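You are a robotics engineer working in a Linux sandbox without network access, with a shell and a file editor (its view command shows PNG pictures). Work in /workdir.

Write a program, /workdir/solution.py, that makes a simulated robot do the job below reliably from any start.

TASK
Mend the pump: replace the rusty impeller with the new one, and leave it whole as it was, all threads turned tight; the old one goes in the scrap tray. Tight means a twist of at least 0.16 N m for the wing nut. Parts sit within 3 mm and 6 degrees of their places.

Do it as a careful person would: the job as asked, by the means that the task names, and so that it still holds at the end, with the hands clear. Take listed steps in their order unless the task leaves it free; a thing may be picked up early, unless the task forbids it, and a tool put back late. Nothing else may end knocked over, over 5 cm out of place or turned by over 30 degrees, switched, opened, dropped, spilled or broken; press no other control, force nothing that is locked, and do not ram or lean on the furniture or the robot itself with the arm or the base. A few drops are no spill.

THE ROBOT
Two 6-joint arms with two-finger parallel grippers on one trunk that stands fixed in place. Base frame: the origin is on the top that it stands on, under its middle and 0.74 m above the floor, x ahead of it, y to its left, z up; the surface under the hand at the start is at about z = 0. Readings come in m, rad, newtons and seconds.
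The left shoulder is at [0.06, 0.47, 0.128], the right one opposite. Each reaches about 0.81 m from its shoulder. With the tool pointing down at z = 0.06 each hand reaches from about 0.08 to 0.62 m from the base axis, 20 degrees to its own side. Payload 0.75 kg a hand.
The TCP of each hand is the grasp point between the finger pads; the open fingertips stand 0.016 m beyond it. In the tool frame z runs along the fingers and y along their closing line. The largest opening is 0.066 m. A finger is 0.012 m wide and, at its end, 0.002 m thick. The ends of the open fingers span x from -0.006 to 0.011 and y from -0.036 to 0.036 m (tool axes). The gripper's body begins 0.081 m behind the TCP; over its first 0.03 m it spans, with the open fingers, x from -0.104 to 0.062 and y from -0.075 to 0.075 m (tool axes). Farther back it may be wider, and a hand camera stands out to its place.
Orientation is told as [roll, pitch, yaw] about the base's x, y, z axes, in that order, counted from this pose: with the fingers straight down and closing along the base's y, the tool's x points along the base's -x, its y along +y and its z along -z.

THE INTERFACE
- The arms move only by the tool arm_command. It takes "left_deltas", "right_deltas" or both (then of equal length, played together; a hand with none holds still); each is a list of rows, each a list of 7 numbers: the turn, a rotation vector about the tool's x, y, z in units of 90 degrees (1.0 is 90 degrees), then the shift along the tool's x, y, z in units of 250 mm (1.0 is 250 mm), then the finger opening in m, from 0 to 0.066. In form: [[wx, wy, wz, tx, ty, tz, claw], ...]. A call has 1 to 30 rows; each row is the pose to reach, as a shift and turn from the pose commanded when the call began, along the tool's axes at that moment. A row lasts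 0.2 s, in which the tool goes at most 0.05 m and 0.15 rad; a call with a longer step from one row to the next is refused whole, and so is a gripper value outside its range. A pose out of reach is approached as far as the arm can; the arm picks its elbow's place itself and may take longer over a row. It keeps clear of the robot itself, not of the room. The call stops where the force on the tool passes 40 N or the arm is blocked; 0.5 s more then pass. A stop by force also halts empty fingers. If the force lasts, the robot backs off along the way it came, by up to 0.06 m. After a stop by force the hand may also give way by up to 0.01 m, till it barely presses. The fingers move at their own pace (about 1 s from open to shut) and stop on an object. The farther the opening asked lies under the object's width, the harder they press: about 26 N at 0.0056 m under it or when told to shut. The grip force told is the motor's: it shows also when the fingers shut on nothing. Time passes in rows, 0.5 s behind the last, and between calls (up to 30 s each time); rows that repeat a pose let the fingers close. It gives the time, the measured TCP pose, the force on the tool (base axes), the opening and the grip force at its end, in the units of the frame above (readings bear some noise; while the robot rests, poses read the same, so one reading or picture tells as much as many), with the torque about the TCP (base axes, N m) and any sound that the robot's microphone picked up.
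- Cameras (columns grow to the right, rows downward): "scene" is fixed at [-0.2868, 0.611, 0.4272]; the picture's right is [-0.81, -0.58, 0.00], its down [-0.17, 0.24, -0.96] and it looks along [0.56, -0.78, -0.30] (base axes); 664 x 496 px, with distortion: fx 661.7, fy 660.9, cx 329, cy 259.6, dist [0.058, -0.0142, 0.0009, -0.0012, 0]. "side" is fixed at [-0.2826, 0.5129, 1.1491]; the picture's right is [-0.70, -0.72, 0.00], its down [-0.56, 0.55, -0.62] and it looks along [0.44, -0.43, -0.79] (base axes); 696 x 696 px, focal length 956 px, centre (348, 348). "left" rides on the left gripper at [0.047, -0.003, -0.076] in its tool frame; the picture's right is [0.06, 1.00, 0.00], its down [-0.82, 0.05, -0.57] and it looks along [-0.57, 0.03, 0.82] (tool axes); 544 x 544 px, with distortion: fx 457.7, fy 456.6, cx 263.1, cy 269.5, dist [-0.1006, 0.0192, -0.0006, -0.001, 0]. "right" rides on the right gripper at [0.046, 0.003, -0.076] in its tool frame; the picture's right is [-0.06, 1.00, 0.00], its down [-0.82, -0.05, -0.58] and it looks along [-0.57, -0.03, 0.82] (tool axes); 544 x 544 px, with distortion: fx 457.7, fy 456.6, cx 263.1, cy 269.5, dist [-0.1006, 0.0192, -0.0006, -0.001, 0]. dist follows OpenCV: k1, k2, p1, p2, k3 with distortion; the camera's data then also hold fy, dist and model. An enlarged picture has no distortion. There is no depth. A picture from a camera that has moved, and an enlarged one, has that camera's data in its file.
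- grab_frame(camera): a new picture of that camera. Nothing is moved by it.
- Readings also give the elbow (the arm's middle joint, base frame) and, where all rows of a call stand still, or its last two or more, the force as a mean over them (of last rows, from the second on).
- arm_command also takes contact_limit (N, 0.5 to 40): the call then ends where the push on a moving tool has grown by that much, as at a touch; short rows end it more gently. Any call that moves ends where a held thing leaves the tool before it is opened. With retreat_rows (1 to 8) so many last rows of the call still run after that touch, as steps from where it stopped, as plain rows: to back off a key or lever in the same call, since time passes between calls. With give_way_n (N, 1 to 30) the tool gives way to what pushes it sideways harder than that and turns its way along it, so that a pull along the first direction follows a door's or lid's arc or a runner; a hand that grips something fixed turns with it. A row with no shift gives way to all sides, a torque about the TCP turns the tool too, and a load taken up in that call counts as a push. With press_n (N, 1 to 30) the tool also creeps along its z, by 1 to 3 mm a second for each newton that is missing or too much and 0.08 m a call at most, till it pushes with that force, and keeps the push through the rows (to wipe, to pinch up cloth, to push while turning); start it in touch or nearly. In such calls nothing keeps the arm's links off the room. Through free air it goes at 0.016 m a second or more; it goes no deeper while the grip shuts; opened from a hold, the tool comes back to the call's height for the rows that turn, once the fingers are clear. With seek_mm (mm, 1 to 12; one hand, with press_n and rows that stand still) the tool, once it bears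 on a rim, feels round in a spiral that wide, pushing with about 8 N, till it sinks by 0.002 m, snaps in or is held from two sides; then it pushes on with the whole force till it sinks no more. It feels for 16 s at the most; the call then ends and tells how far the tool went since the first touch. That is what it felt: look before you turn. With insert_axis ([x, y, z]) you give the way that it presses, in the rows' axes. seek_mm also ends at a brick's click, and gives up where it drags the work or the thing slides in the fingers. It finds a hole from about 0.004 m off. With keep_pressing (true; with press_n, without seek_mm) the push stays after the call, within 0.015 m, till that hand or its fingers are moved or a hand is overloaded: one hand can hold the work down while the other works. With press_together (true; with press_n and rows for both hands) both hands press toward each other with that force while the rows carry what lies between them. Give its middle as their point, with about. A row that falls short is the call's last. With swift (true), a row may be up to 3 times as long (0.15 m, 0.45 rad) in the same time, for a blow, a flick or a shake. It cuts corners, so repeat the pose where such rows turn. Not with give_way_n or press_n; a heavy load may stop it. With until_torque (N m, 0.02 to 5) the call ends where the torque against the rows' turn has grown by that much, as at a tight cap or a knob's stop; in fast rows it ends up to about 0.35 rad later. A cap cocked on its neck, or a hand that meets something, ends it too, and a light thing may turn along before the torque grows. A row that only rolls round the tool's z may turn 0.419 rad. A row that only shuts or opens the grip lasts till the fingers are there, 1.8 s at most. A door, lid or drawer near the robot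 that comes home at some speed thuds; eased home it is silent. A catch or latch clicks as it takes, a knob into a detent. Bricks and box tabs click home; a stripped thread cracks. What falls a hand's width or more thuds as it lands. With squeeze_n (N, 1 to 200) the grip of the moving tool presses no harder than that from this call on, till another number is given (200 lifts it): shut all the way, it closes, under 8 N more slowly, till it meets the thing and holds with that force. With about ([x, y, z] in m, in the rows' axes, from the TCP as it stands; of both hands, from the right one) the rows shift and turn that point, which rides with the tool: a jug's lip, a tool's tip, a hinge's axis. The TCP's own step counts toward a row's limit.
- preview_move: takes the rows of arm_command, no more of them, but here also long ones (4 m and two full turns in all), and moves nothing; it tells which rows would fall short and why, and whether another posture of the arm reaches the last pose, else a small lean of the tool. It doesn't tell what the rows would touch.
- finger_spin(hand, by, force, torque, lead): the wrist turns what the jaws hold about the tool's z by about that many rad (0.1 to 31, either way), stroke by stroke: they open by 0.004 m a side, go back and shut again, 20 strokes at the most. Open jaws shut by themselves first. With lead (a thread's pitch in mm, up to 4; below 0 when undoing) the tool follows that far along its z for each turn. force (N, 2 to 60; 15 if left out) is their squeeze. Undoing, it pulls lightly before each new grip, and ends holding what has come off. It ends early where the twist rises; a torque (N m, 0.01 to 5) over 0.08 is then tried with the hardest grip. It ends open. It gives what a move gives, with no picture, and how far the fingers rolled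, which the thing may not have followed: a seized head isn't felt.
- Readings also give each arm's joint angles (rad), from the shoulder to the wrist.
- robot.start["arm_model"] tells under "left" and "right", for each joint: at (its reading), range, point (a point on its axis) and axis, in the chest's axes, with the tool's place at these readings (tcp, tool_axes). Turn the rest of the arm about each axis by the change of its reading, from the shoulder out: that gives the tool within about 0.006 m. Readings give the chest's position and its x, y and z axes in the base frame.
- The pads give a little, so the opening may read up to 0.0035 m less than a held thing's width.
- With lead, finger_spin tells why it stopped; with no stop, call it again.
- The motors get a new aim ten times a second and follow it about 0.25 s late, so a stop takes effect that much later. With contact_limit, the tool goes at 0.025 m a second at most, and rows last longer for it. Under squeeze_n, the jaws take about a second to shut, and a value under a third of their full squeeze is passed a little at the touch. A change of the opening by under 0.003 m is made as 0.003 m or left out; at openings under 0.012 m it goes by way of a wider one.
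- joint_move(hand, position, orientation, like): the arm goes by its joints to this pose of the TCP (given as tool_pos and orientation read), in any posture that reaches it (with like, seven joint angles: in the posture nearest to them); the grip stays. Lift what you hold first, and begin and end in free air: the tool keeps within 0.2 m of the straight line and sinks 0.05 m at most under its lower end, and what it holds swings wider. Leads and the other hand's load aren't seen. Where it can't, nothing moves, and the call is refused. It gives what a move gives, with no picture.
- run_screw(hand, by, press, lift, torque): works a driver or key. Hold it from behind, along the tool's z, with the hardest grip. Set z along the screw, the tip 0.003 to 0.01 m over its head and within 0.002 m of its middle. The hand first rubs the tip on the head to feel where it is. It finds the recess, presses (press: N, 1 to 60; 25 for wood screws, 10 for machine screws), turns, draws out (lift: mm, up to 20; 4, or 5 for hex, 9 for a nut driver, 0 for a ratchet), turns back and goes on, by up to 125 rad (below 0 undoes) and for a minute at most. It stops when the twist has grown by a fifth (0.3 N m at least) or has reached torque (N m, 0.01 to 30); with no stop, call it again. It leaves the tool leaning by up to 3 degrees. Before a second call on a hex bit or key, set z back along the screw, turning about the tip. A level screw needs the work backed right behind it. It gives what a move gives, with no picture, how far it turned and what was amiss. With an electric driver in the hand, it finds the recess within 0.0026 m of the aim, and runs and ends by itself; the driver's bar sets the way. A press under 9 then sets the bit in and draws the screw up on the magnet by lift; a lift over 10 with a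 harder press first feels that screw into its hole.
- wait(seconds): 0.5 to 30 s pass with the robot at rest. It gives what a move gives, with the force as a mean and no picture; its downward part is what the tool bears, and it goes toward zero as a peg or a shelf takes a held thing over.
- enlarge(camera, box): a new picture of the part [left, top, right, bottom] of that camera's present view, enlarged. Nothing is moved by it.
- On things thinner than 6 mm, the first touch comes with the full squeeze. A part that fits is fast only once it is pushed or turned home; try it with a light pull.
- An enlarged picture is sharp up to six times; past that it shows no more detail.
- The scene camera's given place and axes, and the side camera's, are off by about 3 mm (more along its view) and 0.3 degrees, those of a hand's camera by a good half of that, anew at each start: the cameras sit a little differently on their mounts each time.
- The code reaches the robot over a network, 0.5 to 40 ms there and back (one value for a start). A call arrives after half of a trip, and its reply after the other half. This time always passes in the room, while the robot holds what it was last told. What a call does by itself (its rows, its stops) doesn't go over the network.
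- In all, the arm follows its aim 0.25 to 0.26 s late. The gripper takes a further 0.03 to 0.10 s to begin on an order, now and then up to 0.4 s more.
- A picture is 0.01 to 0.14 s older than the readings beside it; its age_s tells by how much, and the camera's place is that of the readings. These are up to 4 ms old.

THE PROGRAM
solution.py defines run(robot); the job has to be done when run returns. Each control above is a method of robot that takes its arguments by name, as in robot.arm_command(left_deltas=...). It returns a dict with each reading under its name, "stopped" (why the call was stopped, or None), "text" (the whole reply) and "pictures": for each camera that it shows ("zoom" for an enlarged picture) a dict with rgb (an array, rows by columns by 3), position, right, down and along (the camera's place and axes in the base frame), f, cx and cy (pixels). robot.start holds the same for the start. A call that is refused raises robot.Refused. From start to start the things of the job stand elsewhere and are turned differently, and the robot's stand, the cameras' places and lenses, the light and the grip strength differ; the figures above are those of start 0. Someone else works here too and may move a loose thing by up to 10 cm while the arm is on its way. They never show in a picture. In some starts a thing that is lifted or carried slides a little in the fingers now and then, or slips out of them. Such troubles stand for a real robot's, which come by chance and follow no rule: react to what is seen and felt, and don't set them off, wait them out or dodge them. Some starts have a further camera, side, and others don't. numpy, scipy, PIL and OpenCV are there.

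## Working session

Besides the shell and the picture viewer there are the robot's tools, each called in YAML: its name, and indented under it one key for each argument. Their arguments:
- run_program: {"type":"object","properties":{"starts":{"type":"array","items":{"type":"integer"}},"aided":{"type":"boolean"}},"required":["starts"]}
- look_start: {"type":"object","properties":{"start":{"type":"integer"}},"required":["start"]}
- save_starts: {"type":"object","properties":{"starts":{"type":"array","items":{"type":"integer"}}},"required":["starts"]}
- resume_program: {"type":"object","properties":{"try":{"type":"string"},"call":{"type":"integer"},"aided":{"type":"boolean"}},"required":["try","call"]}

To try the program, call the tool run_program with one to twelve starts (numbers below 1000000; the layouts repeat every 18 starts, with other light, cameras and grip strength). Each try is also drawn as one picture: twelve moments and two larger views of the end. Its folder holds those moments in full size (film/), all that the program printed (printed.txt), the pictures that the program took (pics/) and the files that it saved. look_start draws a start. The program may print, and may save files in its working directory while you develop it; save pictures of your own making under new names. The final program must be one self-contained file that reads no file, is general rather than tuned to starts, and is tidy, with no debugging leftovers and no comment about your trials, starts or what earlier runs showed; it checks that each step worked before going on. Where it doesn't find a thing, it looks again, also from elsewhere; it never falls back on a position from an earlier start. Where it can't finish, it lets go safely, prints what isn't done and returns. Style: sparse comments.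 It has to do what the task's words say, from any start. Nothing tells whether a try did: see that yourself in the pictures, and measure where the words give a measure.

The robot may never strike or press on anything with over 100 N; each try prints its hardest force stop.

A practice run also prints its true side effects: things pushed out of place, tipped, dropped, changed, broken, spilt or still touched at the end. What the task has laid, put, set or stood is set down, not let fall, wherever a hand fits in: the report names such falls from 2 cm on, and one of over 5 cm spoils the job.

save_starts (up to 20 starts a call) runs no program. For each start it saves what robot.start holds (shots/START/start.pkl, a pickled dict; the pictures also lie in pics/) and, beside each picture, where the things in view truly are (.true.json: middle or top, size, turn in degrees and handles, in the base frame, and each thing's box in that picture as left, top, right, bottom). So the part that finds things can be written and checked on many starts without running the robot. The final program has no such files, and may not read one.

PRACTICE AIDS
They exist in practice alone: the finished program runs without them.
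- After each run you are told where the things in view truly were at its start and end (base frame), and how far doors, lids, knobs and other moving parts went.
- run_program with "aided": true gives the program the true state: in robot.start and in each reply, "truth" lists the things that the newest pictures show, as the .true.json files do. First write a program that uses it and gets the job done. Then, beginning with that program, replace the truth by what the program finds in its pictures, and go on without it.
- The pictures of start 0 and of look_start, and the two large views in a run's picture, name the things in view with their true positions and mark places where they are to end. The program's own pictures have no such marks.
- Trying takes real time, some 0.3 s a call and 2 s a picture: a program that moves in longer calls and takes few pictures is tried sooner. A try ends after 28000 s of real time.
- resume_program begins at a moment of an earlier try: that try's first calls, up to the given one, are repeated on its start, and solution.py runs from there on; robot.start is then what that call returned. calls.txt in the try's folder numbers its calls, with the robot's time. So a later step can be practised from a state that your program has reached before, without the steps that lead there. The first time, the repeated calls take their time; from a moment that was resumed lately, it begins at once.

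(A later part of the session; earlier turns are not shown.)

```bash
cd /workdir && cat src/f_bench.py
```

```text
# ---------------------------------------------------------------- the bench

def board(across, heights):
    """Points on the leaning leaflet; the origin is the middle of its foot."""
    return np.array([(0.57 * z, y, z) for y in across for z in heights])


def finger_points(opening):
    """Points on the outside of the fingers, in the tool's axes."""
    layers = ((0, .009, .002, .016), (-.007, .011, .01, 0), (-.017, .017, .023, -.028))
    return np.array([(x, side * (opening / 2 + y), z) for side in (1, -1) for *across, y, z in layers for x in across])


GRIPPER = np.array([(x, y, -.068) for x in (-.03, .03) for y in np.linspace(-.075, .075, 7)]
                   + [(x, y, z) for x, z in ((.065, -.066), (-.06, -.088), (-.09, -.088), (-.12, -.088)) for y in (-.035, 0, .035)]
                   + [(x, y, z) for x in (-.035, .035) for y in (-.035, .035) for z in (-.14, -.21)])


def hand_points(opening):
    return np.vstack([finger_points(opening), GRIPPER])


class Part:
    """A loose thing: how it looks, how it is gripped, and where it was last seen."""

    def __init__(self, name, model, colour, height, width=0.0, opening=0.036):
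        self.name, self.model, self.colour = name, model, colour
        self.height, self.width, self.opening = height, width, opening
        self.seat = self.pose = self.arm = self.grip = None
        self.seated = self.fallen = self.dropped = self.awry = False
        self.pinched, self.drags = [], 0
        self.turns = self.thread = 0.0
        spans = np.linalg.norm(model.points[:, :2], axis=1)
        self.radius, self.top = spans.max(), model.points[:, 2].max()
        base = np.linalg.norm(model.vertices[model.vertices[:, 2] == 0], axis=1).max()
        self.steady = 0.8 * np.arctan(base / (0.37 * self.top))  # from a smaller lean it rights itself
        self.body = model.points[np.linspace(0, len(spans) - 1, 50).astype(int)] * [0.8, 0.8, 1]
        self.around = lathe([(1.2 * self.radius + 0.012, self.top / 2)], n=20)[0]

    @property
    def askew(self):
        """Whether it lies otherwise than upright on the table."""
        return lean(self.pose) > 4 * DEG or self.pose[2, 3] > 0.012

    @property
    def foot(self):
        """The point under its middle, level with its lowest one."""
        return np.r_[carry(self.pose, self.model.middle)[:2], carry(self.pose, self.model.vertices)[:, 2].min()]

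    def bounds(self):
        """Upright cylinders round the part: x, y, radius, bottom, top."""
        if self.model is TRAY:
            rim = carry(self.pose, TRAY.points[TRAY.points[:, 2] > 0.026][::2])
            return [(*self.pose[:2, 3], 0.045, 0, 0.004)] + [(x, y, 0.002, 0, z) for x, y, z in rim]
        points = carry(self.pose, self.model.vertices)
        middle = self.foot[:2]
        radius = np.linalg.norm(points[:, :2] - middle, axis=1).max()
        plate = [(*middle, 0.045, 0, 0.102)] * (self.seated and self.model is COVER)
        return [(*middle, min(radius, 0.02) if self.seated else radius, points[:, 2].min(), points[:, 2].max())] + plate


class Bench:
    """What stands where, and moves that keep clear of it."""

    def __init__(self, robot):
        self.link = Link(robot)
        self.arms = [Arm(self.link, side) for side in ("left", "right")]
        self.parts, self.shunned, self.leeway = [], [], 0.0
        self.pump = self.leaflet = self.working = None

    def fixed_views(self):
        return [View(self.link.picture(name)) for name in ("scene", "side") if name in self.link.start["pictures"]]

    def in_open(self, places, margin=0.01):
        """Which places are neither under the leaflet nor behind it."""
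        if self.leaflet is None:
            return np.ones(places.shape[:-1], bool)
        x, y, _ = carry(inv(self.leaflet), places).T
        return (x < -margin) | (np.abs(y) > 0.22 + 0.5 * x)

    def standing(self, but=None):
        """The parts whose places are known."""
        return [p for p in self.parts if p is not but and p.pose is not None and p.arm is None and not p.fallen]

    def obstacles(self, but=None):
        """Upright cylinders: x, y, radius, bottom, top."""
        rows = [(0, 0, .06, 0, .12), (0, 0, .03, 0, 1)]
        for side in (1, -1):
            rows += [(.06, .47 * side, .11, 0, .13), (.3, 10.58 * side, 10, 0, .3)]
        if self.pump is not None:
            shape = np.array([(0, 0, .045, 0, .094), (0, STUD, .012, .08, .114), (0, -STUD, .012, .08, .114), (-.04, 0, .026, 0, .05)]
                             + [(x, -.022, .013, .071, .097) for x in (.05, .07, .088)]
                             + [(x, y, .035, 0, .009) for x in (-.028, .028) for y in (-.034, .034)])
            rows += np.c_[carry(self.pump, shape[:, :3] * [1, 1, 0])[:, :2], shape[:, 2:]].tolist()
        if any(p.fallen for p in self.parts):
            rows.append((*self.pump[:2, 3], .06, .08, .135))
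        return np.array(rows + [row for p in self.standing(but) for row in p.bounds()])

    def clearance(self, points, but=None, under=False):
        """Distance of each point from the nearest obstacle. The room under an overhang counts only if asked for."""
        things, z = self.obstacles(but), points[..., None, 2]
        aside = np.linalg.norm(points[..., None, :2] - things[:, :2], axis=-1) - things[:, 2]
        room = np.maximum(np.maximum(aside, z - things[:, 4]), things[:, 3] - z if under else -1).min(-1)
        if self.leaflet is None:
            return room
        x, y, z = np.moveaxis(carry(inv(self.leaflet), points), -1, 0)
        return np.minimum(room, np.max([0.45 * z - 0.87 * x - 0.002, np.abs(y) - 0.235, z - 0.275, x - 0.21], 0))

    def room(self, part, M, opening, width):
        """Clearance of the fingers while they close on a part, and of the gripper's body."""
        fingers = np.array([finger_points(w) for w in np.linspace(opening, width, 4)])
        return self.clearance(carry(M, fingers), part).min(0), self.clearance(carry(M, GRIPPER), part)

    @staticmethod
    def reaches(arm, point, heights=(0.0, 0.045)):
        return all(arm.posture(pointing_down(point + [0, 0, h], arm.middle)) is not None for h in heights)

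    @staticmethod
    def stretch(arm, M):
        return np.linalg.norm(arm.points[0, :2] - M[:2, 3])

    def nearest(self, point):
        return self.arms[int(point[1] < 0)]

    def best_yaw(self, arm, point, opening, but=None, base=0.0, period=15 * DEG):
        """Of the headings base + k * period, one that leaves the hand room and the wrist at ease."""
        yaws = np.array([base + k * period for k in range(-int(7 / period), int(7 / period) + 1)])
        yaws = yaws[np.abs(yaws - arm.middle) < 136 * DEG]
        room = [self.clearance(carry(pointing_down(point, yaw), hand_points(opening)), but) for yaw in yaws]
        yaws = yaws[np.argsort(np.exp(-np.array(room) / 0.008).sum(1) + 0.1 * np.abs(yaws + arm.sign * 0.3))]
        return next((yaw for yaw in yaws if arm.posture(pointing_down(point, yaw)) is not None), yaws[0])

    def grip_room(self, arm, part, place, *turns):
        """The heading for a grip from above on a part that stands at this place, and the room that it leaves the hand."""
        point = place + [0, 0, part.height]
        yaw = self.best_yaw(arm, point, part.opening, part, *turns)
        return yaw, np.hstack(self.room(part, pointing_down(point, yaw), part.opening, part.width)).min()

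    def within_reach(self, arm, M):
        """The pose, drawn toward the shoulder as far as needed, if that helps."""
        inward = np.r_[unit(arm.points[0, :2] - M[:2, 3]), 0, 0, 0, 0]
        nearer = (nudge(M, d * inward) for d in np.arange(0, self.stretch(arm, M) - 0.35, 0.01))
        return next((W for W in nearer if arm.posture(W) is not None), M)

    @staticmethod
    def shape(arm):
        """Outer points of the hand and of what it holds."""
        points = hand_points(arm.read("width"))
        if arm.held:
            part = arm.held
            rings = lathe([(part.radius, 0), (0.5 * part.radius, 0), (0.3 * part.radius, part.top)], n=10)
            points = np.vstack([points, carry(part.grip, rings.reshape(-1, 3))])
        return points

    def line(self, arm, ends):
        """Poses on the lowest straight way between two poses that is clear, and the room that it leaves to spare."""
        shape, yaws = self.shape(arm), [arm.yaw(end) for end in ends]
        tilts = [gap(end, pointing_down(end[:3, 3], yaw)) for end, yaw in zip(ends, yaws)]
        given = min(self.clearance(carry(end, shape)).min() for end in ends)
        for height in np.arange(0.05 - min((shape @ end[2, :3]).min() for end in ends), 0.21, 0.012):
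            first, last = (self.within_reach(arm, lift(end, max(height - end[2, 3], 0))) for end in ends)
            way = [nudge(pointing_down(first[:3, 3] * (1 - k) + last[:3, 3] * k, np.interp(k, (0, 1), yaws)),
                         tilts[0] * (1 - k) + tilts[1] * k) for k in np.linspace(0, 1, 25)]
            room = self.clearance(np.array([carry(W, shape) for W in way])).min()
            if room > np.clip(given - 0.001, 0.008, 0.018):
                break
        return [first, way[12], last, ends[1]], room - np.clip(given - 0.002, -0.015, 0)

    def travel(self, arm, M):
        """Go to a pose in free air, round the leaflet if need be, with the other arm out of the way."""
        if self.working not in (None, arm):
            self.park(self.working)
        self.working = arm
        way, spare = self.line(arm, (arm.pose, M))
        corners = [pointing_down((0.17, y, 0.2), arm.yaw(M)) for y in np.arange(-0.2, 0.31, 0.1) * arm.sign]
        for corner in sorted(corners, key=lambda C: sum(np.linalg.norm(gap(C, end)[:2]) for end in (way[0], M))):
            if spare < 0 and arm.posture(corner) is not None:
                note("detour", spare, corner[:3, 3])
                (there, one), (onward, other) = self.line(arm, (arm.pose, corner)), self.line(arm, (corner, M))
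                if min(one, other) > spare:
                    way, spare = there + onward, min(one, other)
        if spare < -self.leeway:
            self.leeway = min(self.leeway + 0.002, 0.012)  # the obstacles are drawn on the large side
            raise Unreachable(f"the {arm.side} hand has no clear way")
        if not arm.move(*way):
            raise Trouble(f"the {arm.side} arm was stopped on its way")
        note("arrived", gap(M, arm.pose)) if np.linalg.norm(gap(M, arm.pose)[:3]) > 0.011 else None
        if np.linalg.norm(gap(M, arm.pose)[:3]) > 0.025:
            arm.jump(arm.pose)
            raise Unreachable(f"the {arm.side} arm fell short")

    def park(self, arm):
        self.working = None
        self.travel(arm, pointing_down((0.22, 0.38 * arm.sign, 0.2)))
        self.working = None

    def look(self, arm, but=None):
        view = arm.look()
        view.blockers += [(OPEN_PUMP, self.pump), (TRUNK, np.eye(4))]
        if self.leaflet is not None:
            view.blockers.append((LEAFLET, self.leaflet @ frame(0.005 * X)))
        view.blockers += [(p.model, p.pose) for p in self.standing(but) if p.model is not TRAY]
        return view

    def watch(self, arm, point, height, yaw, but=None):
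        """A picture of a point, from a hand at this height and heading, or as near to them as there is room and sight."""
        if arm.held is None and arm.opening < 0.06:
            arm.grip(0.066)
        stands = []
        for z, turn in itertools.product(np.arange(height, 0.3, 0.01), yaw + np.arange(-6, 7) * 0.5):
            M = pointing_down(point * [1, 1, 0] - 0.4 * (z - point[2]) * rot([0, 0, turn])[:, 0] + [0, 0, z], turn)
            if abs(turn - arm.middle) < 140 * DEG and self.stretch(arm, M) > 0.18:
                sight = np.linspace(point, (M @ arm.mount)[:3, 3], 12)[1:]
                hidden = point[2] < 0.06 and self.clearance(sight[sight[:, 2] < 0.1], but, under=True).min(initial=1) < 0
                stands.append((z + 0.07 * abs(turn - yaw) + 0.15 * hidden, M))
        for _, M in sorted(stands, key=lambda stand: stand[0]):
            M = self.within_reach(arm, M)
            if self.clearance(carry(M, self.shape(arm))).min() > 0.012:
                with contextlib.suppress(Unreachable):
                    self.travel(arm, M)
                break
        return self.look(arm, but)

    def free_spots(self, part, arms, near, space):
        """Places on the table that these arms reach, away from everything and not far from near; the best first."""
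        places = TABLE[self.in_open(TABLE)][::5]
        places = places[(places[:, 0] > 0.08) & (np.abs(places[:, 1]) < 0.45)]
        room = self.clearance(places, part) - part.radius
        away = np.linalg.norm(places[:, :2] - near[:2, 3], axis=1)
        reach = np.array([np.linalg.norm(places[:, :2] - arm.points[0, :2], axis=1) for arm in arms])
        worth = np.minimum(room - max(space - part.radius, 0.035), 0) - 0.2 * away - 0.3 * np.maximum(reach.max(0) - 0.48, 0)
        for spot in self.shunned:
            worth -= 0.1 * (np.linalg.norm(places - spot, axis=1) < part.radius + 0.035)
        allowed = (room > 0.012) & (reach.max(0) < 0.575) & (reach.min(0) > 0.2)
        if not allowed.any():
            raise Trouble(f"no free place for the {part.name}")
        spots = []
        while allowed.any() and len(spots) < 8:
            best = np.argmax(np.where(allowed, worth, -np.inf))
            allowed &= np.linalg.norm(places - places[best], axis=1) > 0.05
            cramped = max(0.003 - min(self.grip_room(arm, part, places[best])[1] for arm in arms), 0)
            spots.append((worth[best] - 8 * cramped, places[best]))
        return [spot for _, spot in sorted(spots, key=lambda spot: -spot[0])]

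    def find_leaflet(self, views):
        across = np.linspace(-.2, .2, 11)
        face = board(across, (.008, .02, .06, .14, .24))
        around = np.vstack([board((-.225, .225), (.008, .02, .06, .1, .14)), [(x, y, 0) for y in across for x in (-.01, -.025)]])
        ahead = TABLE[(TABLE[:, 0] > 0.2) & (np.abs(TABLE[:, 1]) < 0.3)][::3]
        found = [(score, upright(place, yaw)) for yaw in np.arange(-.5, .51, .1)
                 for score, place in likely_places(views, "paper", turned(face, yaw), turned(around, yaw), ahead, 1, 1)]
        if found:
            rough = max(found, key=lambda f: f[0])[1]
            fit = locate(views[0], LEAFLET, rough, (.015, .02, 0), [.02, .02, .003, .004, .004, .1], 0.1)
            agrees = fit.score > 0.2 and np.linalg.norm(gap(fit.pose, rough)[:2]) < 0.025
            self.leaflet = upright(fit.pose[:3, 3] * [1, 1, 0], heading(fit.pose)) if agrees else rough

    @staticmethod
    def find_pump(views):
        body = np.vstack(lathe([(.055, .006), (.03, .03), (.03, .05), (.03, .075)], n=10))
        for turn in (0.5, np.pi):
            for view in views:
                for _, place in likely_places([view], "green", body, lathe([(.11, 0)], n=20)[0], count=2):
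                    fit = locate(view, CLOSED_PUMP, upright(place + [0, 0, MIDDLE]), (.06, .06, 0), [.1, .1, .003, .005, .005, 1], turn)
                    if fit.score > 0.27 and fit.share > 0.7:
                        return upright((*fit.pose[:2, 3], MIDDLE), heading(fit.pose))
        return None

    def survey(self):
        """Find the pump; gives the pictures that were used."""
        pictures = self.link.start["pictures"]
        views = [View(pictures[name]) for name in ("side", "scene", "left", "right") if name in pictures]
        self.pump = self.find_pump(views)
        for arm in self.arms:
            arm.jump(pointing_down((0.22, 0.38 * arm.sign, 0.22)))
        for arm, y in zip(self.arms * 2, (0.1, -0.1, 0.2, -0.2)):
            if self.pump is None:
                self.travel(arm, self.within_reach(arm, pointing_down((0.15, y, 0.25), -2 * y)))
                self.pump = self.find_pump([arm.look()] + self.fixed_views())
        if self.pump is None:
            raise Trouble("the pump was not found")
        return views

    def calibrate(self, arm):
        """Look at the pump from several sides, till the arm's model and the pictures agree. Gives all but the first."""
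        arm.grip(0.066)
        arm.errors, arm.sightings, views = np.zeros(24), [], []
        stations = [(-.03, .05, .22, 0), (-.03, .06, .2, -.9), (0, .03, .18, .6), (-.01, .04, .17, 0), (-.03, .06, .165, -1.4),
                    (-.05, .02, .19, -.4), (0, .07, .17, -1.1), (-.04, 0, .175, .3)]
        for x, y, z, yaw in stations:
            self.travel(arm, self.within_reach(arm, pointing_down(self.pump[:3, 3] + [x, y * arm.sign, z - MIDDLE], yaw * arm.sign)))
            view, rough = arm.look(), len(arm.sightings) < 2
            spread = [.02] * 3 + [.1] * 3
            fit = locate(view, CLOSED_PUMP, self.pump, (.024, .024, .012) if rough else (.006, .006, .004), spread, 0.1 if rough else 0.03)
            fit = Fit(view, CLOSED_PUMP, fit.pose, self.pump, spread, (9, 6, 4, 3, 2, 1.5))
            note("calibrate", arm.side, fit, self.pump)
            if fit.score > 0.27:
                arm.learn(view, fit, self.pump)
                views.append(view)
                if len(arm.sightings) >= 5 and np.linalg.norm(gap(fit.pose, self.pump)[:3]) < 2 * MM:
                    return views[1:]
        raise Trouble(f"the {arm.side} hand's camera does not make out the pump")
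```

```bash
cd /workdir && cat src/g_hand.py
```

```text
# ---------------------------------------------------------------- finding, picking up, setting down

class Handling(Bench):
    # Spreads of a part's pose: on the table, upright or not; in the fingers, as gripped and after sliding (tool axes).
    STANDING = [.01, .01, .0012, .004, .004, 1]
    LYING = [.005, .005, .005, .06, .06, .06]
    GRIPPED = [.0015, .0007, .002, .015, .015, .2]
    SLID = [.003, .0007, .005, .03, .15, .2]

    def __init__(self, robot):
        super().__init__(robot)
        self.tray = Part("scrap tray", TRAY, "red", .03)
        self.sides = itertools.cycle((-0.3, -1.3, 0.5))

    def in_tray(self, point):
        return self.tray.pose is not None and np.all(np.abs(carry(inv(self.tray.pose), point)[:2]) < (0.055, 0.045))

    def floor(self, part, place):
        """This place, at the height of what a part stands on there."""
        on_plate = np.all(np.abs(carry(inv(self.pump), place)[:2]) < (0.056, 0.062))
        return np.r_[place[:2], 0.006 * on_plate + 0.004 * (part is not self.tray and self.in_tray(place))]

    def hints(self, views, part):
        """Places where the part's colour shows, the likeliest first."""
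        places = TABLE[self.in_open(TABLE)]
        for *middle, radius in ((0, 0, .065), (.06, .47, .16), (.06, -.47, .16), (*self.pump[:2, 3], .048)):
            places = places[np.linalg.norm(places[:, :2] - middle, axis=1) > radius]
        found = likely_places(views, part.colour, part.body, part.around, places, 4, 0.3)
        if part.pose is not None:
            found.sort(key=lambda f: max(np.linalg.norm(f[1][:2] - part.pose[:2, 3]) - 0.11, 0) - 0.2 * f[0])
        return [place for _, place in found]

    def arm_for(self, point, wanted=None):
        for arm in [wanted or self.nearest(point)] + self.arms:
            if self.reaches(arm, point):
                return arm
        return self.nearest(point)

    def recognise(self, view, part, place, reach):
        """The part's pose, if it shows within reach of this place."""
        best = None
        if place[2] < 0.05:
            fit = locate(view, part.model, upright(self.floor(part, place)), (reach, reach, 0), self.STANDING, np.pi)
            note("inspect", part.name, fit, upright(place))
            best = fit if fit.score > part.model.plain and fit.share > 0.4 else None
        if part.dropped:
            fits = locate_anyhow(view, part.model, place + [0, 0, 0.5 * part.top], reach + 0.3 * part.radius)
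            if not part.fallen:
                fits.append(locate(view, part.model, part.pose, (.006, .006, .005), self.LYING, 0.1))
            fit = max((f for f in fits if self.credible(view, part, f)), key=lambda f: f.evidence, default=None)
            note("anyhow", part.name, *((fit, upright(place)) if fit else ()))
            if fit and (best is None or fit.evidence > 1.2 * best.evidence):
                best = fit
        return best and best.pose

    def credible(self, view, part, fit):
        """Whether a fit is plain to see, has the part's colour, rests on something, and is no drawing on the leaflet."""
        points = carry(fit.pose, part.model.points[::10])
        middle, low = points.mean(0), points[:, 2].min()
        expected = not part.fallen and np.linalg.norm(gap(fit.pose, part.pose)[:3]) < 0.008
        if fit.score < (0.8 if expected else 1) * part.model.plain or fit.share < 0.5:
            return False
        if low < -0.004 or min(low, self.clearance(points, part).min()) > 0.006:
            return False
        if part.model is COVER and np.linalg.norm(gap(fit.pose, self.pump)[:2]) < 0.03 and fit.pose[2, 3] < 0.088:
            return False
        if part.model is NUT and not self.in_open(middle, 0.05):
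            if view.shows(view.colour("wood"), middle * [1, 1, 0] + lathe([(0.03, 0)], n=24)[0]).mean() < 0.51:
                return False
        return view.shows(view.colour(part.colour), carry(fit.pose, part.body)).mean() > 0.25

    def spot(self, view, part, place):
        """The part's pose, at this place or else where its colour shows nearby."""
        pose = self.recognise(view, part, place, 0.06 if place[2] > 0.05 and part.fallen else 0.01)
        if pose is None:
            for hint in self.hints([view], part):
                if pose is None and np.linalg.norm(hint[:2] - place[:2]) < 0.14:
                    pose = self.recognise(view, part, hint, 0.012 + 0.3 * part.radius)
        return pose

    def inspect(self, part, place, wanted=None):
        """Look for the part from close above this place; from two sides if it lies askew. Gives the arm that saw it."""
        before, seen = (part.pose, part.fallen), False
        for _ in range(5):
            point = place + [0, 0, part.height]
            arm = self.arm_for(point, wanted)
            yaw = next(self.sides) * arm.sign if part.dropped else self.best_yaw(arm, point, part.opening, part)
            view = self.watch(arm, point, min(place[2] + 0.05 + 1.2 * part.radius, 0.21), yaw, part)
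            pose = self.spot(view, part, place)
            if pose is not None:
                self.keep(part, pose)
                off = np.linalg.norm(part.foot[:2] - place[:2])
                if (seen and off < 0.006) if part.askew else off < 0.02:
                    return arm
                place, seen = part.foot, True
            elif not (seen and part.dropped):
                break
        if before[1]:
            part.pose, part.fallen = before
        return None

    @staticmethod
    def keep(part, pose):
        """Note where a part lies; if it stands upright, in the like turn that is nearest to the last known."""
        was = 0 if part.pose is None else heading(part.pose)
        part.pose, part.fallen = pose, False
        if not part.askew:
            part.pose = upright(pose[:3, 3], was + wrap(heading(pose) - was, part.model.period))

    def guesses(self, part, wanted):
        """Where to look: where it was, on the pump, where its colour shows from above, and so all over the table."""
        stations = [(arm, np.array([x, y * arm.sign, 0]), -0.8) for arm in self.arms for x, y in ((.17, .1), (.2, .3), (.4, .3), (.4, .1))]
        if part.pose is not None:
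            place = part.pose[:3, 3] * [1, 1, 0]
            away = np.linalg.norm(place[:2] - self.pump[:2, 3])
            if not part.fallen or away > 0.06:
                yield place if part.fallen else part.foot
            if part.fallen and away < 0.16:
                yield self.pump[:3, 3] + 0.03 * unit(place - self.pump[:3, 3] * [1, 1, 0])
                yield self.pump[:3, 3]
            stations = [(self.arm_for(place, wanted), place, yaw) for yaw in (0, -1.5)] + stations
        for arm, point, yaw in stations:
            yield from self.hints([self.watch(arm, point, 0.2, yaw * arm.sign, part)], part)[:2]

    def find(self, part, wanted=None):
        tried = []
        for place in self.guesses(part, wanted):
            if all(np.linalg.norm(place - old) > 0.015 for old in tried[1:]):
                tried.append(place)
                arm = self.inspect(part, place, wanted)
                if arm:
                    return arm
        part.dropped = part is not self.tray and part.pose is not None
        raise Trouble(f"the {part.name} was not found")

    def close_on(self, arm, part, yaw):
        """Bring the open fingers down round the part, and shut them."""
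        above = pointing_down(part.pose[:3, 3] + [0, 0, part.top + 0.024], yaw)
        arm.grip(part.opening)
        self.travel(arm, above)
        arm.settle(above, 1.2 * MM, 3 * MM, tries=4)
        if not part.seated:
            fit = locate(self.look(arm, part), part.model, part.pose, (.004, .004, 0), self.STANDING, 0.1)
            note("last look", part.name, fit, part.pose)
            if fit.score < 0.8 * part.model.plain:
                raise Trouble(f"the {part.name} is no longer where it was")
            self.keep(part, fit.pose)
        goal = pointing_down(part.pose[:3, 3] + [0, 0, part.height], yaw)
        if not arm.move(goal, step=0.008):
            raise Trouble(f"the fingers were stopped above the {part.name}")
        arm.settle(goal, 0.7 * MM, 1 * MM, tries=6)
        self.shut(arm, part)

    @staticmethod
    def shut(arm, part, across=None):
        opening, width = arm.opening, arm.grip(0)
        note("shut", part.name, width)
        if width < 1.2 * MM or not (abs(width - across) < 0.005 if across else -0.0025 < width - part.width < 0.0018):
            arm.grip(opening)
            raise Trouble(f"the fingers missed the {part.name}")
        arm.held, part.arm, part.grip = part, arm, inv(arm.pose) @ part.pose
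        if not across:
            part.grip[1, 3] = 0

    @staticmethod
    def let_go(arm, rise=0.04):
        arm.bear()
        part = arm.held
        part.pose, part.arm, arm.held = arm.pose @ part.grip, None, None
        arm.grip(part.opening)
        if rise:
            arm.move(lift(arm.pose, rise), step=0.012)

    def check_grip(self, arm):
        """See how the part sits in the fingers now. Gives the picture, and whether the part showed."""
        part, view, tool = arm.held, arm.look(), arm.pose
        prior = view.blockers.pop()[1]
        axes = np.kron(np.eye(2), np.abs(tool[:3, :3]))
        firm = locate(view, part.model, prior, (.002, .002, 0), axes @ self.GRIPPED, 0.25)
        slid = locate(view, part.model, prior, (.004, .004, .008), axes @ self.SLID, 0.25)
        fit = slid if slid.score > 1.15 * firm.score else firm
        note("grip" if fit is firm else "grip SLID %.2f" % firm.score, part.name, fit, prior)
        shows = fit.score > 0.8 * part.model.plain
        if shows:
            part.grip = inv(tool) @ fit.pose
        view.blockers.append((part.model, tool @ part.grip))
        return view, shows

    def pick_up(self, part, wanted=None):
        for k in range(6):
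            arm = self.find(part, wanted)
            turns = (heading(part.pose), np.pi) if part.model is NUT else ()
            yaw, room = self.grip_room(arm, part, part.pose[:3, 3], *turns)
            note("room", room)
            if not part.askew and room > (0 if part.dropped else -0.007):
                with contextlib.suppress(Unreachable):
                    self.close_on(arm, part, yaw)
            if part.arm is None:
                self.set_right(part, wanted)
                continue
            arm.move(lift(arm.pose, 0.02), step=0.01)
            if self.check_grip(arm)[1] or k > 2:
                return arm
            arm.sink(arm.pose)
            self.let_go(arm)
        raise Trouble(f"the {part.name} does not stay upright")

    def hover(self, arm, point, rise):
        """Hold the part upright above this point. Gives its pose once it stands there, and a picture."""
        part = arm.held
        yaw = self.best_yaw(arm, point + [0, 0, part.height], part.opening, part)
        pose = upright(point, yaw + heading(pointing_down((0, 0, 0)) @ part.grip))
        self.travel(arm, lift(pose @ inv(part.grip), rise))
        return pose, self.check_grip(arm)[0]

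    def set_down(self, arm, pose):
        part = arm.held
        goal = pose @ inv(part.grip)
        arm.move(lift(goal, 0.006), lift(goal, -0.002), step=0.006)
        for _ in range(8):
            if arm.bear(-6)[2] > -0.6 * MM:
                break
        note("set down", part.name, gap(arm.pose, goal))
        if arm.pose[2, 3] > goal[2, 3] + 0.008:
            raise Trouble(f"something lies under the {part.name}")
        self.let_go(arm, part.top + 0.012)
        part.pose, part.dropped = upright((*part.pose[:2, 3], pose[2, 3]), heading(part.pose)), False

    def put_aside(self, arm, arms=None):
        if arm.held.awry:
            return self.stand_up(arm)
        spot = self.free_spots(arm.held, arms or [arm], self.pump, 0.085)[0]
        self.shunned.append(spot)
        self.set_down(arm, self.hover(arm, spot, 0.025)[0])
        self.shunned.pop()

    def fetch(self, part, arm):
        """Get the part into this hand, by way of the table if only the other one reaches it."""
        tried = []
        for _ in range(4):
            holder = part.arm or self.pick_up(part, arm)
            if holder is arm:
                return
            self.shunned += tried
            self.put_aside(holder, self.arms)
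            tried = [part.foot]
        raise Trouble(f"the {part.name} is out of reach")

    def recover(self):
        """Let go of whatever is fast to the pump or held awry, and lift the hand clear."""
        arm = self.working
        if arm and arm.held and arm.held.seated:
            self.let_go(arm)
        elif arm:
            arm.move(lift(arm.pose, np.clip(0.2 - arm.pose[2, 3], 0, 0.04)), step=0.01)
            arm.jump(arm.pose)
            if arm.held and arm.held.awry:
                self.stand_up(arm)

    # ------------------------------------------------------------ parts that have tumbled

    @staticmethod
    def holds(part):
        """Ways to grip a part where it lies, with the hand not too far from upright: tool pose in the part's axes, width."""
        for point, line, width in PINCHES[part.model]:
            for flip, pitch, depth in itertools.product((0, np.pi), np.arange(36) * 10 * DEG, (8, 12)):
                hold = frame(point, swing(unit(Y + 1e-6), line) @ rot(pitch * Y) @ rot(flip * Z)) @ frame((-3.5 * MM, 0, -depth * MM))
                if (part.pose @ hold)[2, 2] < -0.55:
                    x, y, z = carry(inv(hold), part.model.points).T / MM
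                    out = np.abs(y) - width / MM / 2
                    swept = (z < 18) & (np.abs(x - 0.08 * (z + 28)) < 11 - 0.27 * z) & (out > 1.5) & (out < 16 - 0.47 * z)
                    if not swept.any() and z.min() > -45:
                        yield hold, width

    @staticmethod
    def uprights(part, grip):
        """Which ways may be up, in the tool's axes, when the part is set down from this grip, and how it then leans; least first."""
        ups = dome(86 * DEG, 5 * DEG) * [1, 1, -1]
        table = (carry(grip, part.model.vertices[::3]) @ ups.T).min(0)
        ups = ups[((GRIPPER @ ups.T).min(0) > table + 0.008) & ((finger_points(0.05) @ ups.T).min(0) > table)]
        leans = np.arccos(np.clip(ups @ grip[:3, 2], -1, 1))
        return ups[np.argsort(leans)], np.sort(leans)

    def plan_pinch(self, part, wanted):
        """The arm, grip, width and opening that leave the hand room and let it stand the part up best."""
        plans = []
        for hold, width in self.holds(part):
            goal, leans = part.pose @ hold, self.uprights(part, inv(hold))[1]
            tried = sum(np.exp(-np.linalg.norm(gap(goal, M) / ([0.03] * 3 + [0.3] * 3))) for M in part.pinched)
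            for slack, risk in ((0.014, 0), (0.008, 0.5)):
                opening = np.clip(width + slack, 0.013, 0.066)
                fingers, body = self.room(part, goal, opening, width)
                ahead = self.clearance(carry(goal @ frame((0, 0, -0.04)), GRIPPER), part)
                low = [carry(goal, points)[:, 2].min() for points in (finger_points(opening), GRIPPER)]
                if len(leans) and low[0] > -0.001 and min(low[1], body.min(), ahead.min()) > 0.006 and fingers.min() > -0.008:
                    left = 4 * max(leans[0] - 0.3, 0) if leans[0] < part.steady else 3 + 2 * max(leans[0] - 1.5, 0)
                    cost = left + lean(goal @ frame(R=DOWN)) + 3 * tried + risk + 0.5 * (width < 0.005)
                    cost += 0.3 * np.exp(-np.r_[fingers, body - 0.006] / 0.003).sum()
                    for arm in self.arms:
                        strain = self.stretch(arm, goal) + 0.2 * abs(arm.yaw(goal) - arm.middle)
                        plans.append((cost + strain - 0.5 * (arm is wanted), arm, hold, width, opening))
        for cost, arm, hold, width, opening in sorted(plans, key=lambda plan: plan[0])[:400]:
            if all(arm.posture(lift(part.pose @ hold @ frame((0, 0, -back)), rise)) is not None for back, rise in ((0, 0), (.04, .02))):
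                note("plan", cost, arm.side, width, opening, (part.pose @ hold)[:3, 2] * MM, self.uprights(part, inv(hold))[1][0] / DEG)
                return arm, hold, width, opening
        return None

    def drag(self, part):
        """Draw a part that can't be gripped where it lies toward open ground, with the shut fingers behind it or on it."""
        points, hand = carry(part.pose, part.model.points), hand_points(0)
        pulls = lathe([(0.045, 0)], n=16)[0]
        pull = pulls[np.argmax(sum(self.clearance(part.foot + k * pulls + [0, 0, 0.015], part) for k in (0.3, 0.6, 1)))]
        top = points[np.argmax(points[:, 2] - 0.5 * np.linalg.norm(points[:, :2] - part.foot[:2], axis=1))]
        along, aside, up = ((points - top) @ rot([0, 0, np.arctan2(pull[1], pull[0])])).T
        behind = top + unit(pull) * (along[(np.abs(aside) < 0.006) & (up > -0.005)].min() - 0.005) - [0, 0, 0.005]
        part.drags += 1
        plans = []
        for tip, dislike in ((top, 0.3 * (part.drags % 2)), (behind, 0.3 * (1 - part.drags % 2))):
            for arm, yaw, up in itertools.product(self.arms, np.arange(-120, 121, 30) * DEG, dome(55 * DEG, 15 * DEG)):
                goal = frame(tip, swing(Z, up)) @ pointing_down((0, 0, 0), arm.middle + yaw) @ frame((-3.5 * MM, 0, -0.015))
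                way = [goal @ frame((0, 0, -0.05)), goal, nudge(goal, np.r_[pull, 0, 0, 0])]
                room = min(self.clearance(carry(W, hand), part, under=W is goal).min() for W in way)
                if room > -0.005 and carry(goal, GRIPPER)[:, 2].min() > 0.012:
                    plans.append((dislike + 0.3 * self.stretch(arm, goal) - 0.2 * up[2] + 0.15 * np.exp(-room / 0.005), arm, way))
        for _, arm, way in sorted(plans, key=lambda plan: plan[0]):
            if all(arm.posture(W) is not None for W in way):
                note("drag", part.name, arm.side, pull, way[1][:3, 2] * MM, carry(way[1], (.0035, 0, .015)) - top)
                arm.grip(0)
                self.travel(arm, way[0])
                arm.move(way[1], step=0.008)
                arm.settle(way[1], 1.5 * MM, 1.5 * MM, tries=3)
                arm.move(lift(way[1], -0.007), lift(way[2], -0.007), lift(way[2], 0.03), step=0.005)
                part.pose, part.fallen = nudge(part.pose, np.r_[pull, 0, 0, 0]), True
                return
        raise Trouble(f"the {part.name} lies where no hand gets at it")

    def set_right(self, part, wanted):
        """Take a part that lies askew or hemmed in, with the hand tilted as needed, and stand it up in a free place."""
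        plan = self.plan_pinch(part, wanted)
        if plan is None or sum(np.linalg.norm(M[:2, 3] - part.foot[:2]) < 0.03 for M in part.pinched) > 2:
            part.pinched = []
            return self.drag(part)
        arm, hold, width, opening = plan
        goal = part.pose @ hold
        part.pinched.append(goal)
        arm.grip(opening)
        self.travel(arm, goal @ frame((0, 0, -0.04)))
        arm.settle(goal @ frame((0, 0, -0.03)), 1.2 * MM, 3 * MM, tries=4)
        fit = locate(self.look(arm, part), part.model, part.pose, (.006, .006, .005), self.LYING, 0.1)
        note("last look", part.name, fit, part.pose)
        part.pose, part.fallen = fit.pose, True
        if fit.score < 0.8 * part.model.plain:
            raise Trouble(f"the {part.name} does not lie as it seemed to")
        goal[:3, 3] = carry(fit.pose, hold[:3, 3])
        arm.move(goal, step=0.008)
        arm.settle(goal, 0.8 * MM, 1 * MM, tries=6)
        if carry(goal, finger_points(width))[:, 2].min() < 0.004:
            arm.sink(goal)
            arm.bear(over=goal)
        self.shut(arm, part, width)
        part.fallen, part.awry, part.pinched = False, True, []
        arm.move(lift(arm.pose, 0.03), step=0.005)
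        self.stand_up(arm)

    def stand_poses(self, arm):
        """Poses of the hand in which the held part touches the table in a free place, as nearly upright as can be.

        If it would topple even so, it is laid down with its foot away from the shoulder, which suits the next grip.
        """
        part, poses = arm.held, []
        ups, leans = self.uprights(part, part.grip)
        stands = leans[0] < part.steady
        costs = (4 * leans if stands else np.abs(leans - 100 * DEG)) + ups[:, 2]
        spots = self.free_spots(part, [arm], arm.pose, 0.11)[:6]
        for i, (rank, spot), yaw in itertools.product(np.argsort(costs)[:60:3], enumerate(spots), np.arange(-120, 121, 20) * DEG):
            M = upright((0, 0, 0), arm.middle + yaw) @ frame(R=swing(DOWN @ ups[i], Z) @ DOWN)
            outward = unit(spot[:2] - arm.points[0, :2])
            astray = 0 if stands else max(unit((M @ part.grip)[:2, 2]) @ outward + 0.85, 0)
            points = carry(M @ part.grip, part.model.vertices)
            M[:3, 3] = spot - [*points.mean(0)[:2], points[:, 2].min()]
            poses.append((costs[i] + 5 * astray + 0.1 * rank + 0.1 * abs(yaw) - M[:2, 2] @ outward, M))
        return [M for _, M in sorted(poses, key=lambda pose: pose[0])]

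    def stand_up(self, arm):
        """Set down a part that is held awry; it settles the rest of the way by itself."""
        part = arm.held
        for goal in self.stand_poses(arm):
            way = [goal, lift(goal, 0.05), goal @ frame((0, 0, -0.045))]
            if self.clearance(np.array([carry(W, hand_points(0.066)) for W in way])).min() > 0.015:
                if all(arm.posture(W) is not None for W in way):
                    break
        else:
            raise Trouble(f"no room to stand the {part.name} up")
        spot = carry(goal @ part.grip, part.model.middle) * [1, 1, 0]
        self.shunned.append(spot)
        self.travel(arm, lift(goal, 0.02))
        self.shunned.pop()
        arm.move(goal, step=0.006)
        arm.settle(goal, 3 * MM, 1.5 * MM, tries=3)
        note("stand up", part.name, gap(arm.pose, goal), lean(goal @ part.grip) / DEG, goal[:3, 2] * MM, spot)
        part.pose, part.awry, part.arm, arm.held = upright(spot), False, None, None
        arm.grip(0.066)
        arm.move(arm.pose @ frame((0, 0, -0.045)), step=0.008)
        part.fallen = True
```

run_program:
  starts: [245,114,127,16,3,104,5]
  aided: true

```text
start 245: the program ran to its end; ended at 1016 s after 819 calls; force stops 0; side effects: none; picture: runs/062_start245/film.png
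truly, at the start (base frame, m): new impeller middle [0.289, -0.258, 0.014], turned 50.0 degrees; pump cover middle [0.21, -0.003, 0.109], turned -90.0 degrees; wing nut middle [0.21, 0.055, 0.113], turned -90.0 degrees; wing nut middle [0.21, -0.061, 0.113], turned -90.0 degrees; scrap top [0.299, 0.235, 0.004], turned -120.0 degrees; scrap tray middle [0.299, 0.235, 0.014], turned -120.0 degrees; pump leaflet middle [0.5, -0.032, 0.133], turned -93.0 degrees
truly, at the end (base frame, m): new impeller middle [0.21, -0.003, 0.094], turned 29.0 degrees; pump cover middle [0.21, -0.003, 0.109], turned -90.0 degrees; wing nut middle [0.21, 0.055, 0.113], turned -72.0 degrees; wing nut middle [0.21, -0.061, 0.113], turned 19.0 degrees; rusty impeller middle [0.3, 0.233, 0.018], turned -122.0 degrees; scrap top [0.299, 0.235, 0.004], turned -120.0 degrees; scrap tray middle [0.299, 0.235, 0.014], turned -120.0 degrees; tool battery middle [0.23, 0.79, 0.168], turned -90.0 degrees
done 819 1016.1

start 114: the program ran to its end; ended at 943 s after 719 calls; force stops 0; side effects: none; picture: runs/062_start114/film.png
truly, at the start (base frame, m): new impeller middle [0.426, -0.166, 0.014], turned 174.0 degrees; pump cover middle [0.26, 0.047, 0.109], turned -90.0 degrees; wing nut middle [0.26, 0.105, 0.113], turned -90.0 degrees; wing nut middle [0.26, -0.011, 0.113], turned -90.0 degrees; rusty impeller middle [0.26, 0.047, 0.094], turned -90.0 degrees; scrap top [0.261, 0.18, 0.004], turned 156.0 degrees; pump leaflet middle [0.48, 0.173, 0.133], turned -81.0 degrees; scrap tray middle [0.261, 0.18, 0.014], turned 156.0 degrees
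truly, at the end (base frame, m): new impeller middle [0.26, 0.047, 0.094], turned 150.0 degrees; pump cover middle [0.26, 0.047, 0.109], turned -90.0 degrees; wing nut middle [0.26, 0.105, 0.113], turned -87.0 degrees; wing nut middle [0.26, -0.011, 0.113], turned 39.0 degrees; rusty impeller middle [0.263, 0.177, 0.018], turned -116.0 degrees; scrap top [0.261, 0.18, 0.004], turned 156.0 degrees; scrap tray middle [0.261, 0.18, 0.014], turned 156.0 degrees; pump leaflet middle [0.48, 0.173, 0.133], turned -81.0 degrees
done 719 942.8

start 127: the program ran to its end; ended at 996 s after 760 calls; force stops 0; side effects: none; picture: runs/062_start127/film.png
truly, at the start (base frame, m): new impeller middle [0.395, -0.327, 0.014], turned 28.0 degrees; pump cover middle [0.26, -0.053, 0.109], turned -90.0 degrees; wing nut middle [0.26, 0.005, 0.113], turned -90.0 degrees; wing nut middle [0.26, -0.111, 0.113], turned -90.0 degrees; rusty impeller middle [0.26, -0.053, 0.094], turned -90.0 degrees; scrap top [0.265, 0.163, 0.004], turned -22.0 degrees; scrap tray middle [0.265, 0.163, 0.014], turned -22.0 degrees; pump leaflet middle [0.565, 0.075, 0.133], turned -91.0 degrees
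truly, at the end (base frame, m): new impeller middle [0.26, -0.053, 0.094], turned 30.0 degrees; pump cover middle [0.26, -0.053, 0.109], turned -90.0 degrees; wing nut middle [0.26, 0.005, 0.113], turned -66.0 degrees; wing nut middle [0.26, -0.111, 0.113], turned 39.0 degrees; rusty impeller middle [0.266, 0.162, 0.018], turned -5.0 degrees; scrap top [0.265, 0.163, 0.004], turned -22.0 degrees; scrap tray middle [0.265, 0.163, 0.014], turned -22.0 degrees; tool battery middle [0.28, 0.74, 0.168], turned -90.0 degrees
done 760 995.9

start 16: the program ran to its end; ended at 1009 s after 789 calls; force stops 0; side effects: none; picture: runs/062_start16/film.png
truly, at the start (base frame, m): new impeller middle [0.312, -0.116, 0.014], turned -33.0 degrees; pump cover middle [0.31, -0.003, 0.109], turned -90.0 degrees; wing nut middle [0.31, 0.055, 0.113], turned -90.0 degrees; wing nut middle [0.31, -0.061, 0.113], turned -90.0 degrees; rusty impeller middle [0.31, -0.003, 0.094], turned -90.0 degrees; scrap top [0.389, 0.122, 0.004], turned 172.0 degrees; scrap tray middle [0.389, 0.122, 0.014], turned 172.0 degrees; pump leaflet middle [0.611, -0.133, 0.133], turned -85.0 degrees
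truly, at the end (base frame, m): new impeller middle [0.31, -0.003, 0.094], turned -92.0 degrees; pump cover middle [0.31, -0.003, 0.109], turned -91.0 degrees; wing nut middle [0.31, 0.055, 0.113], turned -87.0 degrees; wing nut middle [0.31, -0.061, 0.113], turned 37.0 degrees; rusty impeller middle [0.388, 0.12, 0.018], turned -71.0 degrees; scrap top [0.389, 0.122, 0.004], turned 172.0 degrees; scrap tray middle [0.389, 0.122, 0.014], turned 172.0 degrees; tool battery middle [0.33, 0.79, 0.168], turned -90.0 degrees
done 789 1008.6

start 3: the program ran to its end; ended at 1038 s after 778 calls; force stops 0; side effects: none; picture: runs/062_start3/film.png
truly, at the start (base frame, m): new impeller middle [0.384, -0.203, 0.014], turned 8.0 degrees; pump cover middle [0.31, -0.003, 0.109], turned -90.0 degrees; wing nut middle [0.31, 0.055, 0.113], turned -90.0 degrees; wing nut middle [0.31, -0.061, 0.113], turned -90.0 degrees; scrap top [0.381, 0.133, 0.004], turned -93.0 degrees; scrap tray middle [0.381, 0.133, 0.014], turned -93.0 degrees; pump leaflet middle [0.605, -0.098, 0.133], turned -96.0 degrees
truly, at the end (base frame, m): new impeller middle [0.31, -0.003, 0.094], turned 28.0 degrees; pump cover middle [0.31, -0.003, 0.109], turned -91.0 degrees; wing nut middle [0.31, 0.055, 0.113], turned -69.0 degrees; wing nut middle [0.31, -0.061, 0.113], turned 33.0 degrees; rusty impeller middle [0.38, 0.133, 0.018], turned -16.0 degrees; scrap top [0.381, 0.133, 0.004], turned -93.0 degrees; scrap tray middle [0.381, 0.133, 0.014], turned -93.0 degrees; tool battery middle [0.33, 0.79, 0.168], turned -90.0 degrees
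[316] STOP stopped in row 1 (left hand): the held thing left the tool; the comman
While trying to put the rusty impeller in the scrap tray: the rusty impeller slipped out of the fingers
done 778 1038.5

start 104: the program ran to its end; ended at 1181 s after 893 calls; force stops 0; side effects: none; picture: runs/062_start104/film.png
truly, at the start (base frame, m): new impeller middle [0.171, -0.005, 0.014], turned 34.0 degrees; pump cover middle [0.26, -0.053, 0.109], turned -90.0 degrees; wing nut middle [0.26, 0.005, 0.113], turned -90.0 degrees; wing nut middle [0.26, -0.111, 0.113], turned -90.0 degrees; scrap top [0.242, 0.119, 0.004], turned -101.0 degrees; scrap tray middle [0.242, 0.119, 0.014], turned -101.0 degrees; pump leaflet middle [0.537, 0.045, 0.133], turned -89.0 degrees
truly, at the end (base frame, m): new impeller middle [0.26, -0.053, 0.094], turned 90.0 degrees; pump cover middle [0.26, -0.053, 0.109], turned 90.0 degrees; wing nut middle [0.26, 0.005, 0.113], turned -75.0 degrees; wing nut middle [0.26, -0.111, 0.113], turned 46.0 degrees; rusty impeller middle [0.242, 0.118, 0.018], turned -79.0 degrees; scrap top [0.242, 0.119, 0.004], turned -101.0 degrees; scrap tray middle [0.242, 0.119, 0.014], turned -101.0 degrees; tool battery middle [0.28, 0.74, 0.168], turned -90.0 degrees
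[255] STOP stopped in row 9 (right hand): the held thing left the tool; the comma
While trying to take off the cover: the cover slipped out of the fingers
[560] STOP stopped in row 1 (right hand): the held thing left the tool; the comma
While trying to fit the cover: the cover slipped out of the fingers
done 893 1181.0

start 5: the program ran to its end; ended at 1041 s after 820 calls; force stops 0; side effects: none; picture: runs/062_start5/film.png
truly, at the start (base frame, m): new impeller middle [0.275, -0.156, 0.014], turned -112.0 degrees; pump cover middle [0.31, -0.003, 0.109], turned -90.0 degrees; wing nut middle [0.31, 0.055, 0.113], turned -90.0 degrees; wing nut middle [0.31, -0.061, 0.113], turned -90.0 degrees; rusty impeller middle [0.31, -0.003, 0.094], turned -90.0 degrees; scrap top [0.356, 0.206, 0.004], turned -82.0 degrees; scrap tray middle [0.356, 0.206, 0.014], turned -82.0 degrees; pump leaflet middle [0.592, -0.075, 0.133], turned -79.0 degrees
truly, at the end (base frame, m): new impeller middle [0.31, -0.003, 0.094], turned -91.0 degrees; pump cover middle [0.31, -0.004, 0.109], turned -90.0 degrees; wing nut middle [0.31, 0.055, 0.113], turned -71.0 degrees; wing nut middle [0.31, -0.061, 0.113], turned 39.0 degrees; rusty impeller middle [0.357, 0.205, 0.018], turned -100.0 degrees; scrap top [0.356, 0.206, 0.004], turned -82.0 degrees; scrap tray middle [0.356, 0.206, 0.014], turned -82.0 degrees; tool battery middle [0.33, 0.79, 0.168], turned -90.0 degrees
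[328] STOP stopped in row 2 (left hand): the held thing left the tool; the comman
While trying to put the rusty impeller in the scrap tray: the rusty impeller slipped out of the fingers
[383] STOP stopped in row 2 (left hand): the held thing left the tool; the comman
While trying to put the rusty impeller in the scrap tray: the rusty impeller slipped out of the fingers
done 820 1041.2
```

```bash
cd /workdir && for d in runs/062_*; do echo "== $d"; grep -E "impeller at|While|slipped" $d/notes.txt | sed 's/^\[\([0-9]*\)\] impeller at/\1:/' | tr '\n' ' '; echo; done
```

```text
== runs/062_start104
While trying to take off the cover: the cover slipped out of the fingers 329: 0.0011 355: 0.0031 385: 0.0058 413: 0.0081 442: 0.0104 While trying to fit the cover: the cover slipped out of the fingers 
== runs/062_start114
271: 0.0013 291: 0.0069 313: 0.0116 
== runs/062_start127
283: 0.0004 302: 0.0050 
== runs/062_start16
288: 0.0008 305: 0.0010 333: 0.0109 
== runs/062_start245
287: 0.0011 304: 0.0056 324: 0.0008 358: 0.0009 396: 0.0131 
== runs/062_start3
266: 0.0007 290: 0.0009 While trying to put the rusty impeller in the scrap tray: the rusty impeller slipped out of the fingers [317] fell rusty impeller at [309500. -10100. 118400.] pump [312400.  -7800. 100000.] 
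== runs/062_start5
284: 0.0006 313: 0.0032 While trying to put the rusty impeller in the scrap tray: the rusty impeller slipped out of the fingers 343: 0.0052 368: 0.0084 While trying to put the rusty impeller in the scrap tray: the rusty impeller slipped out of the fingers 400: 0.0117 
```

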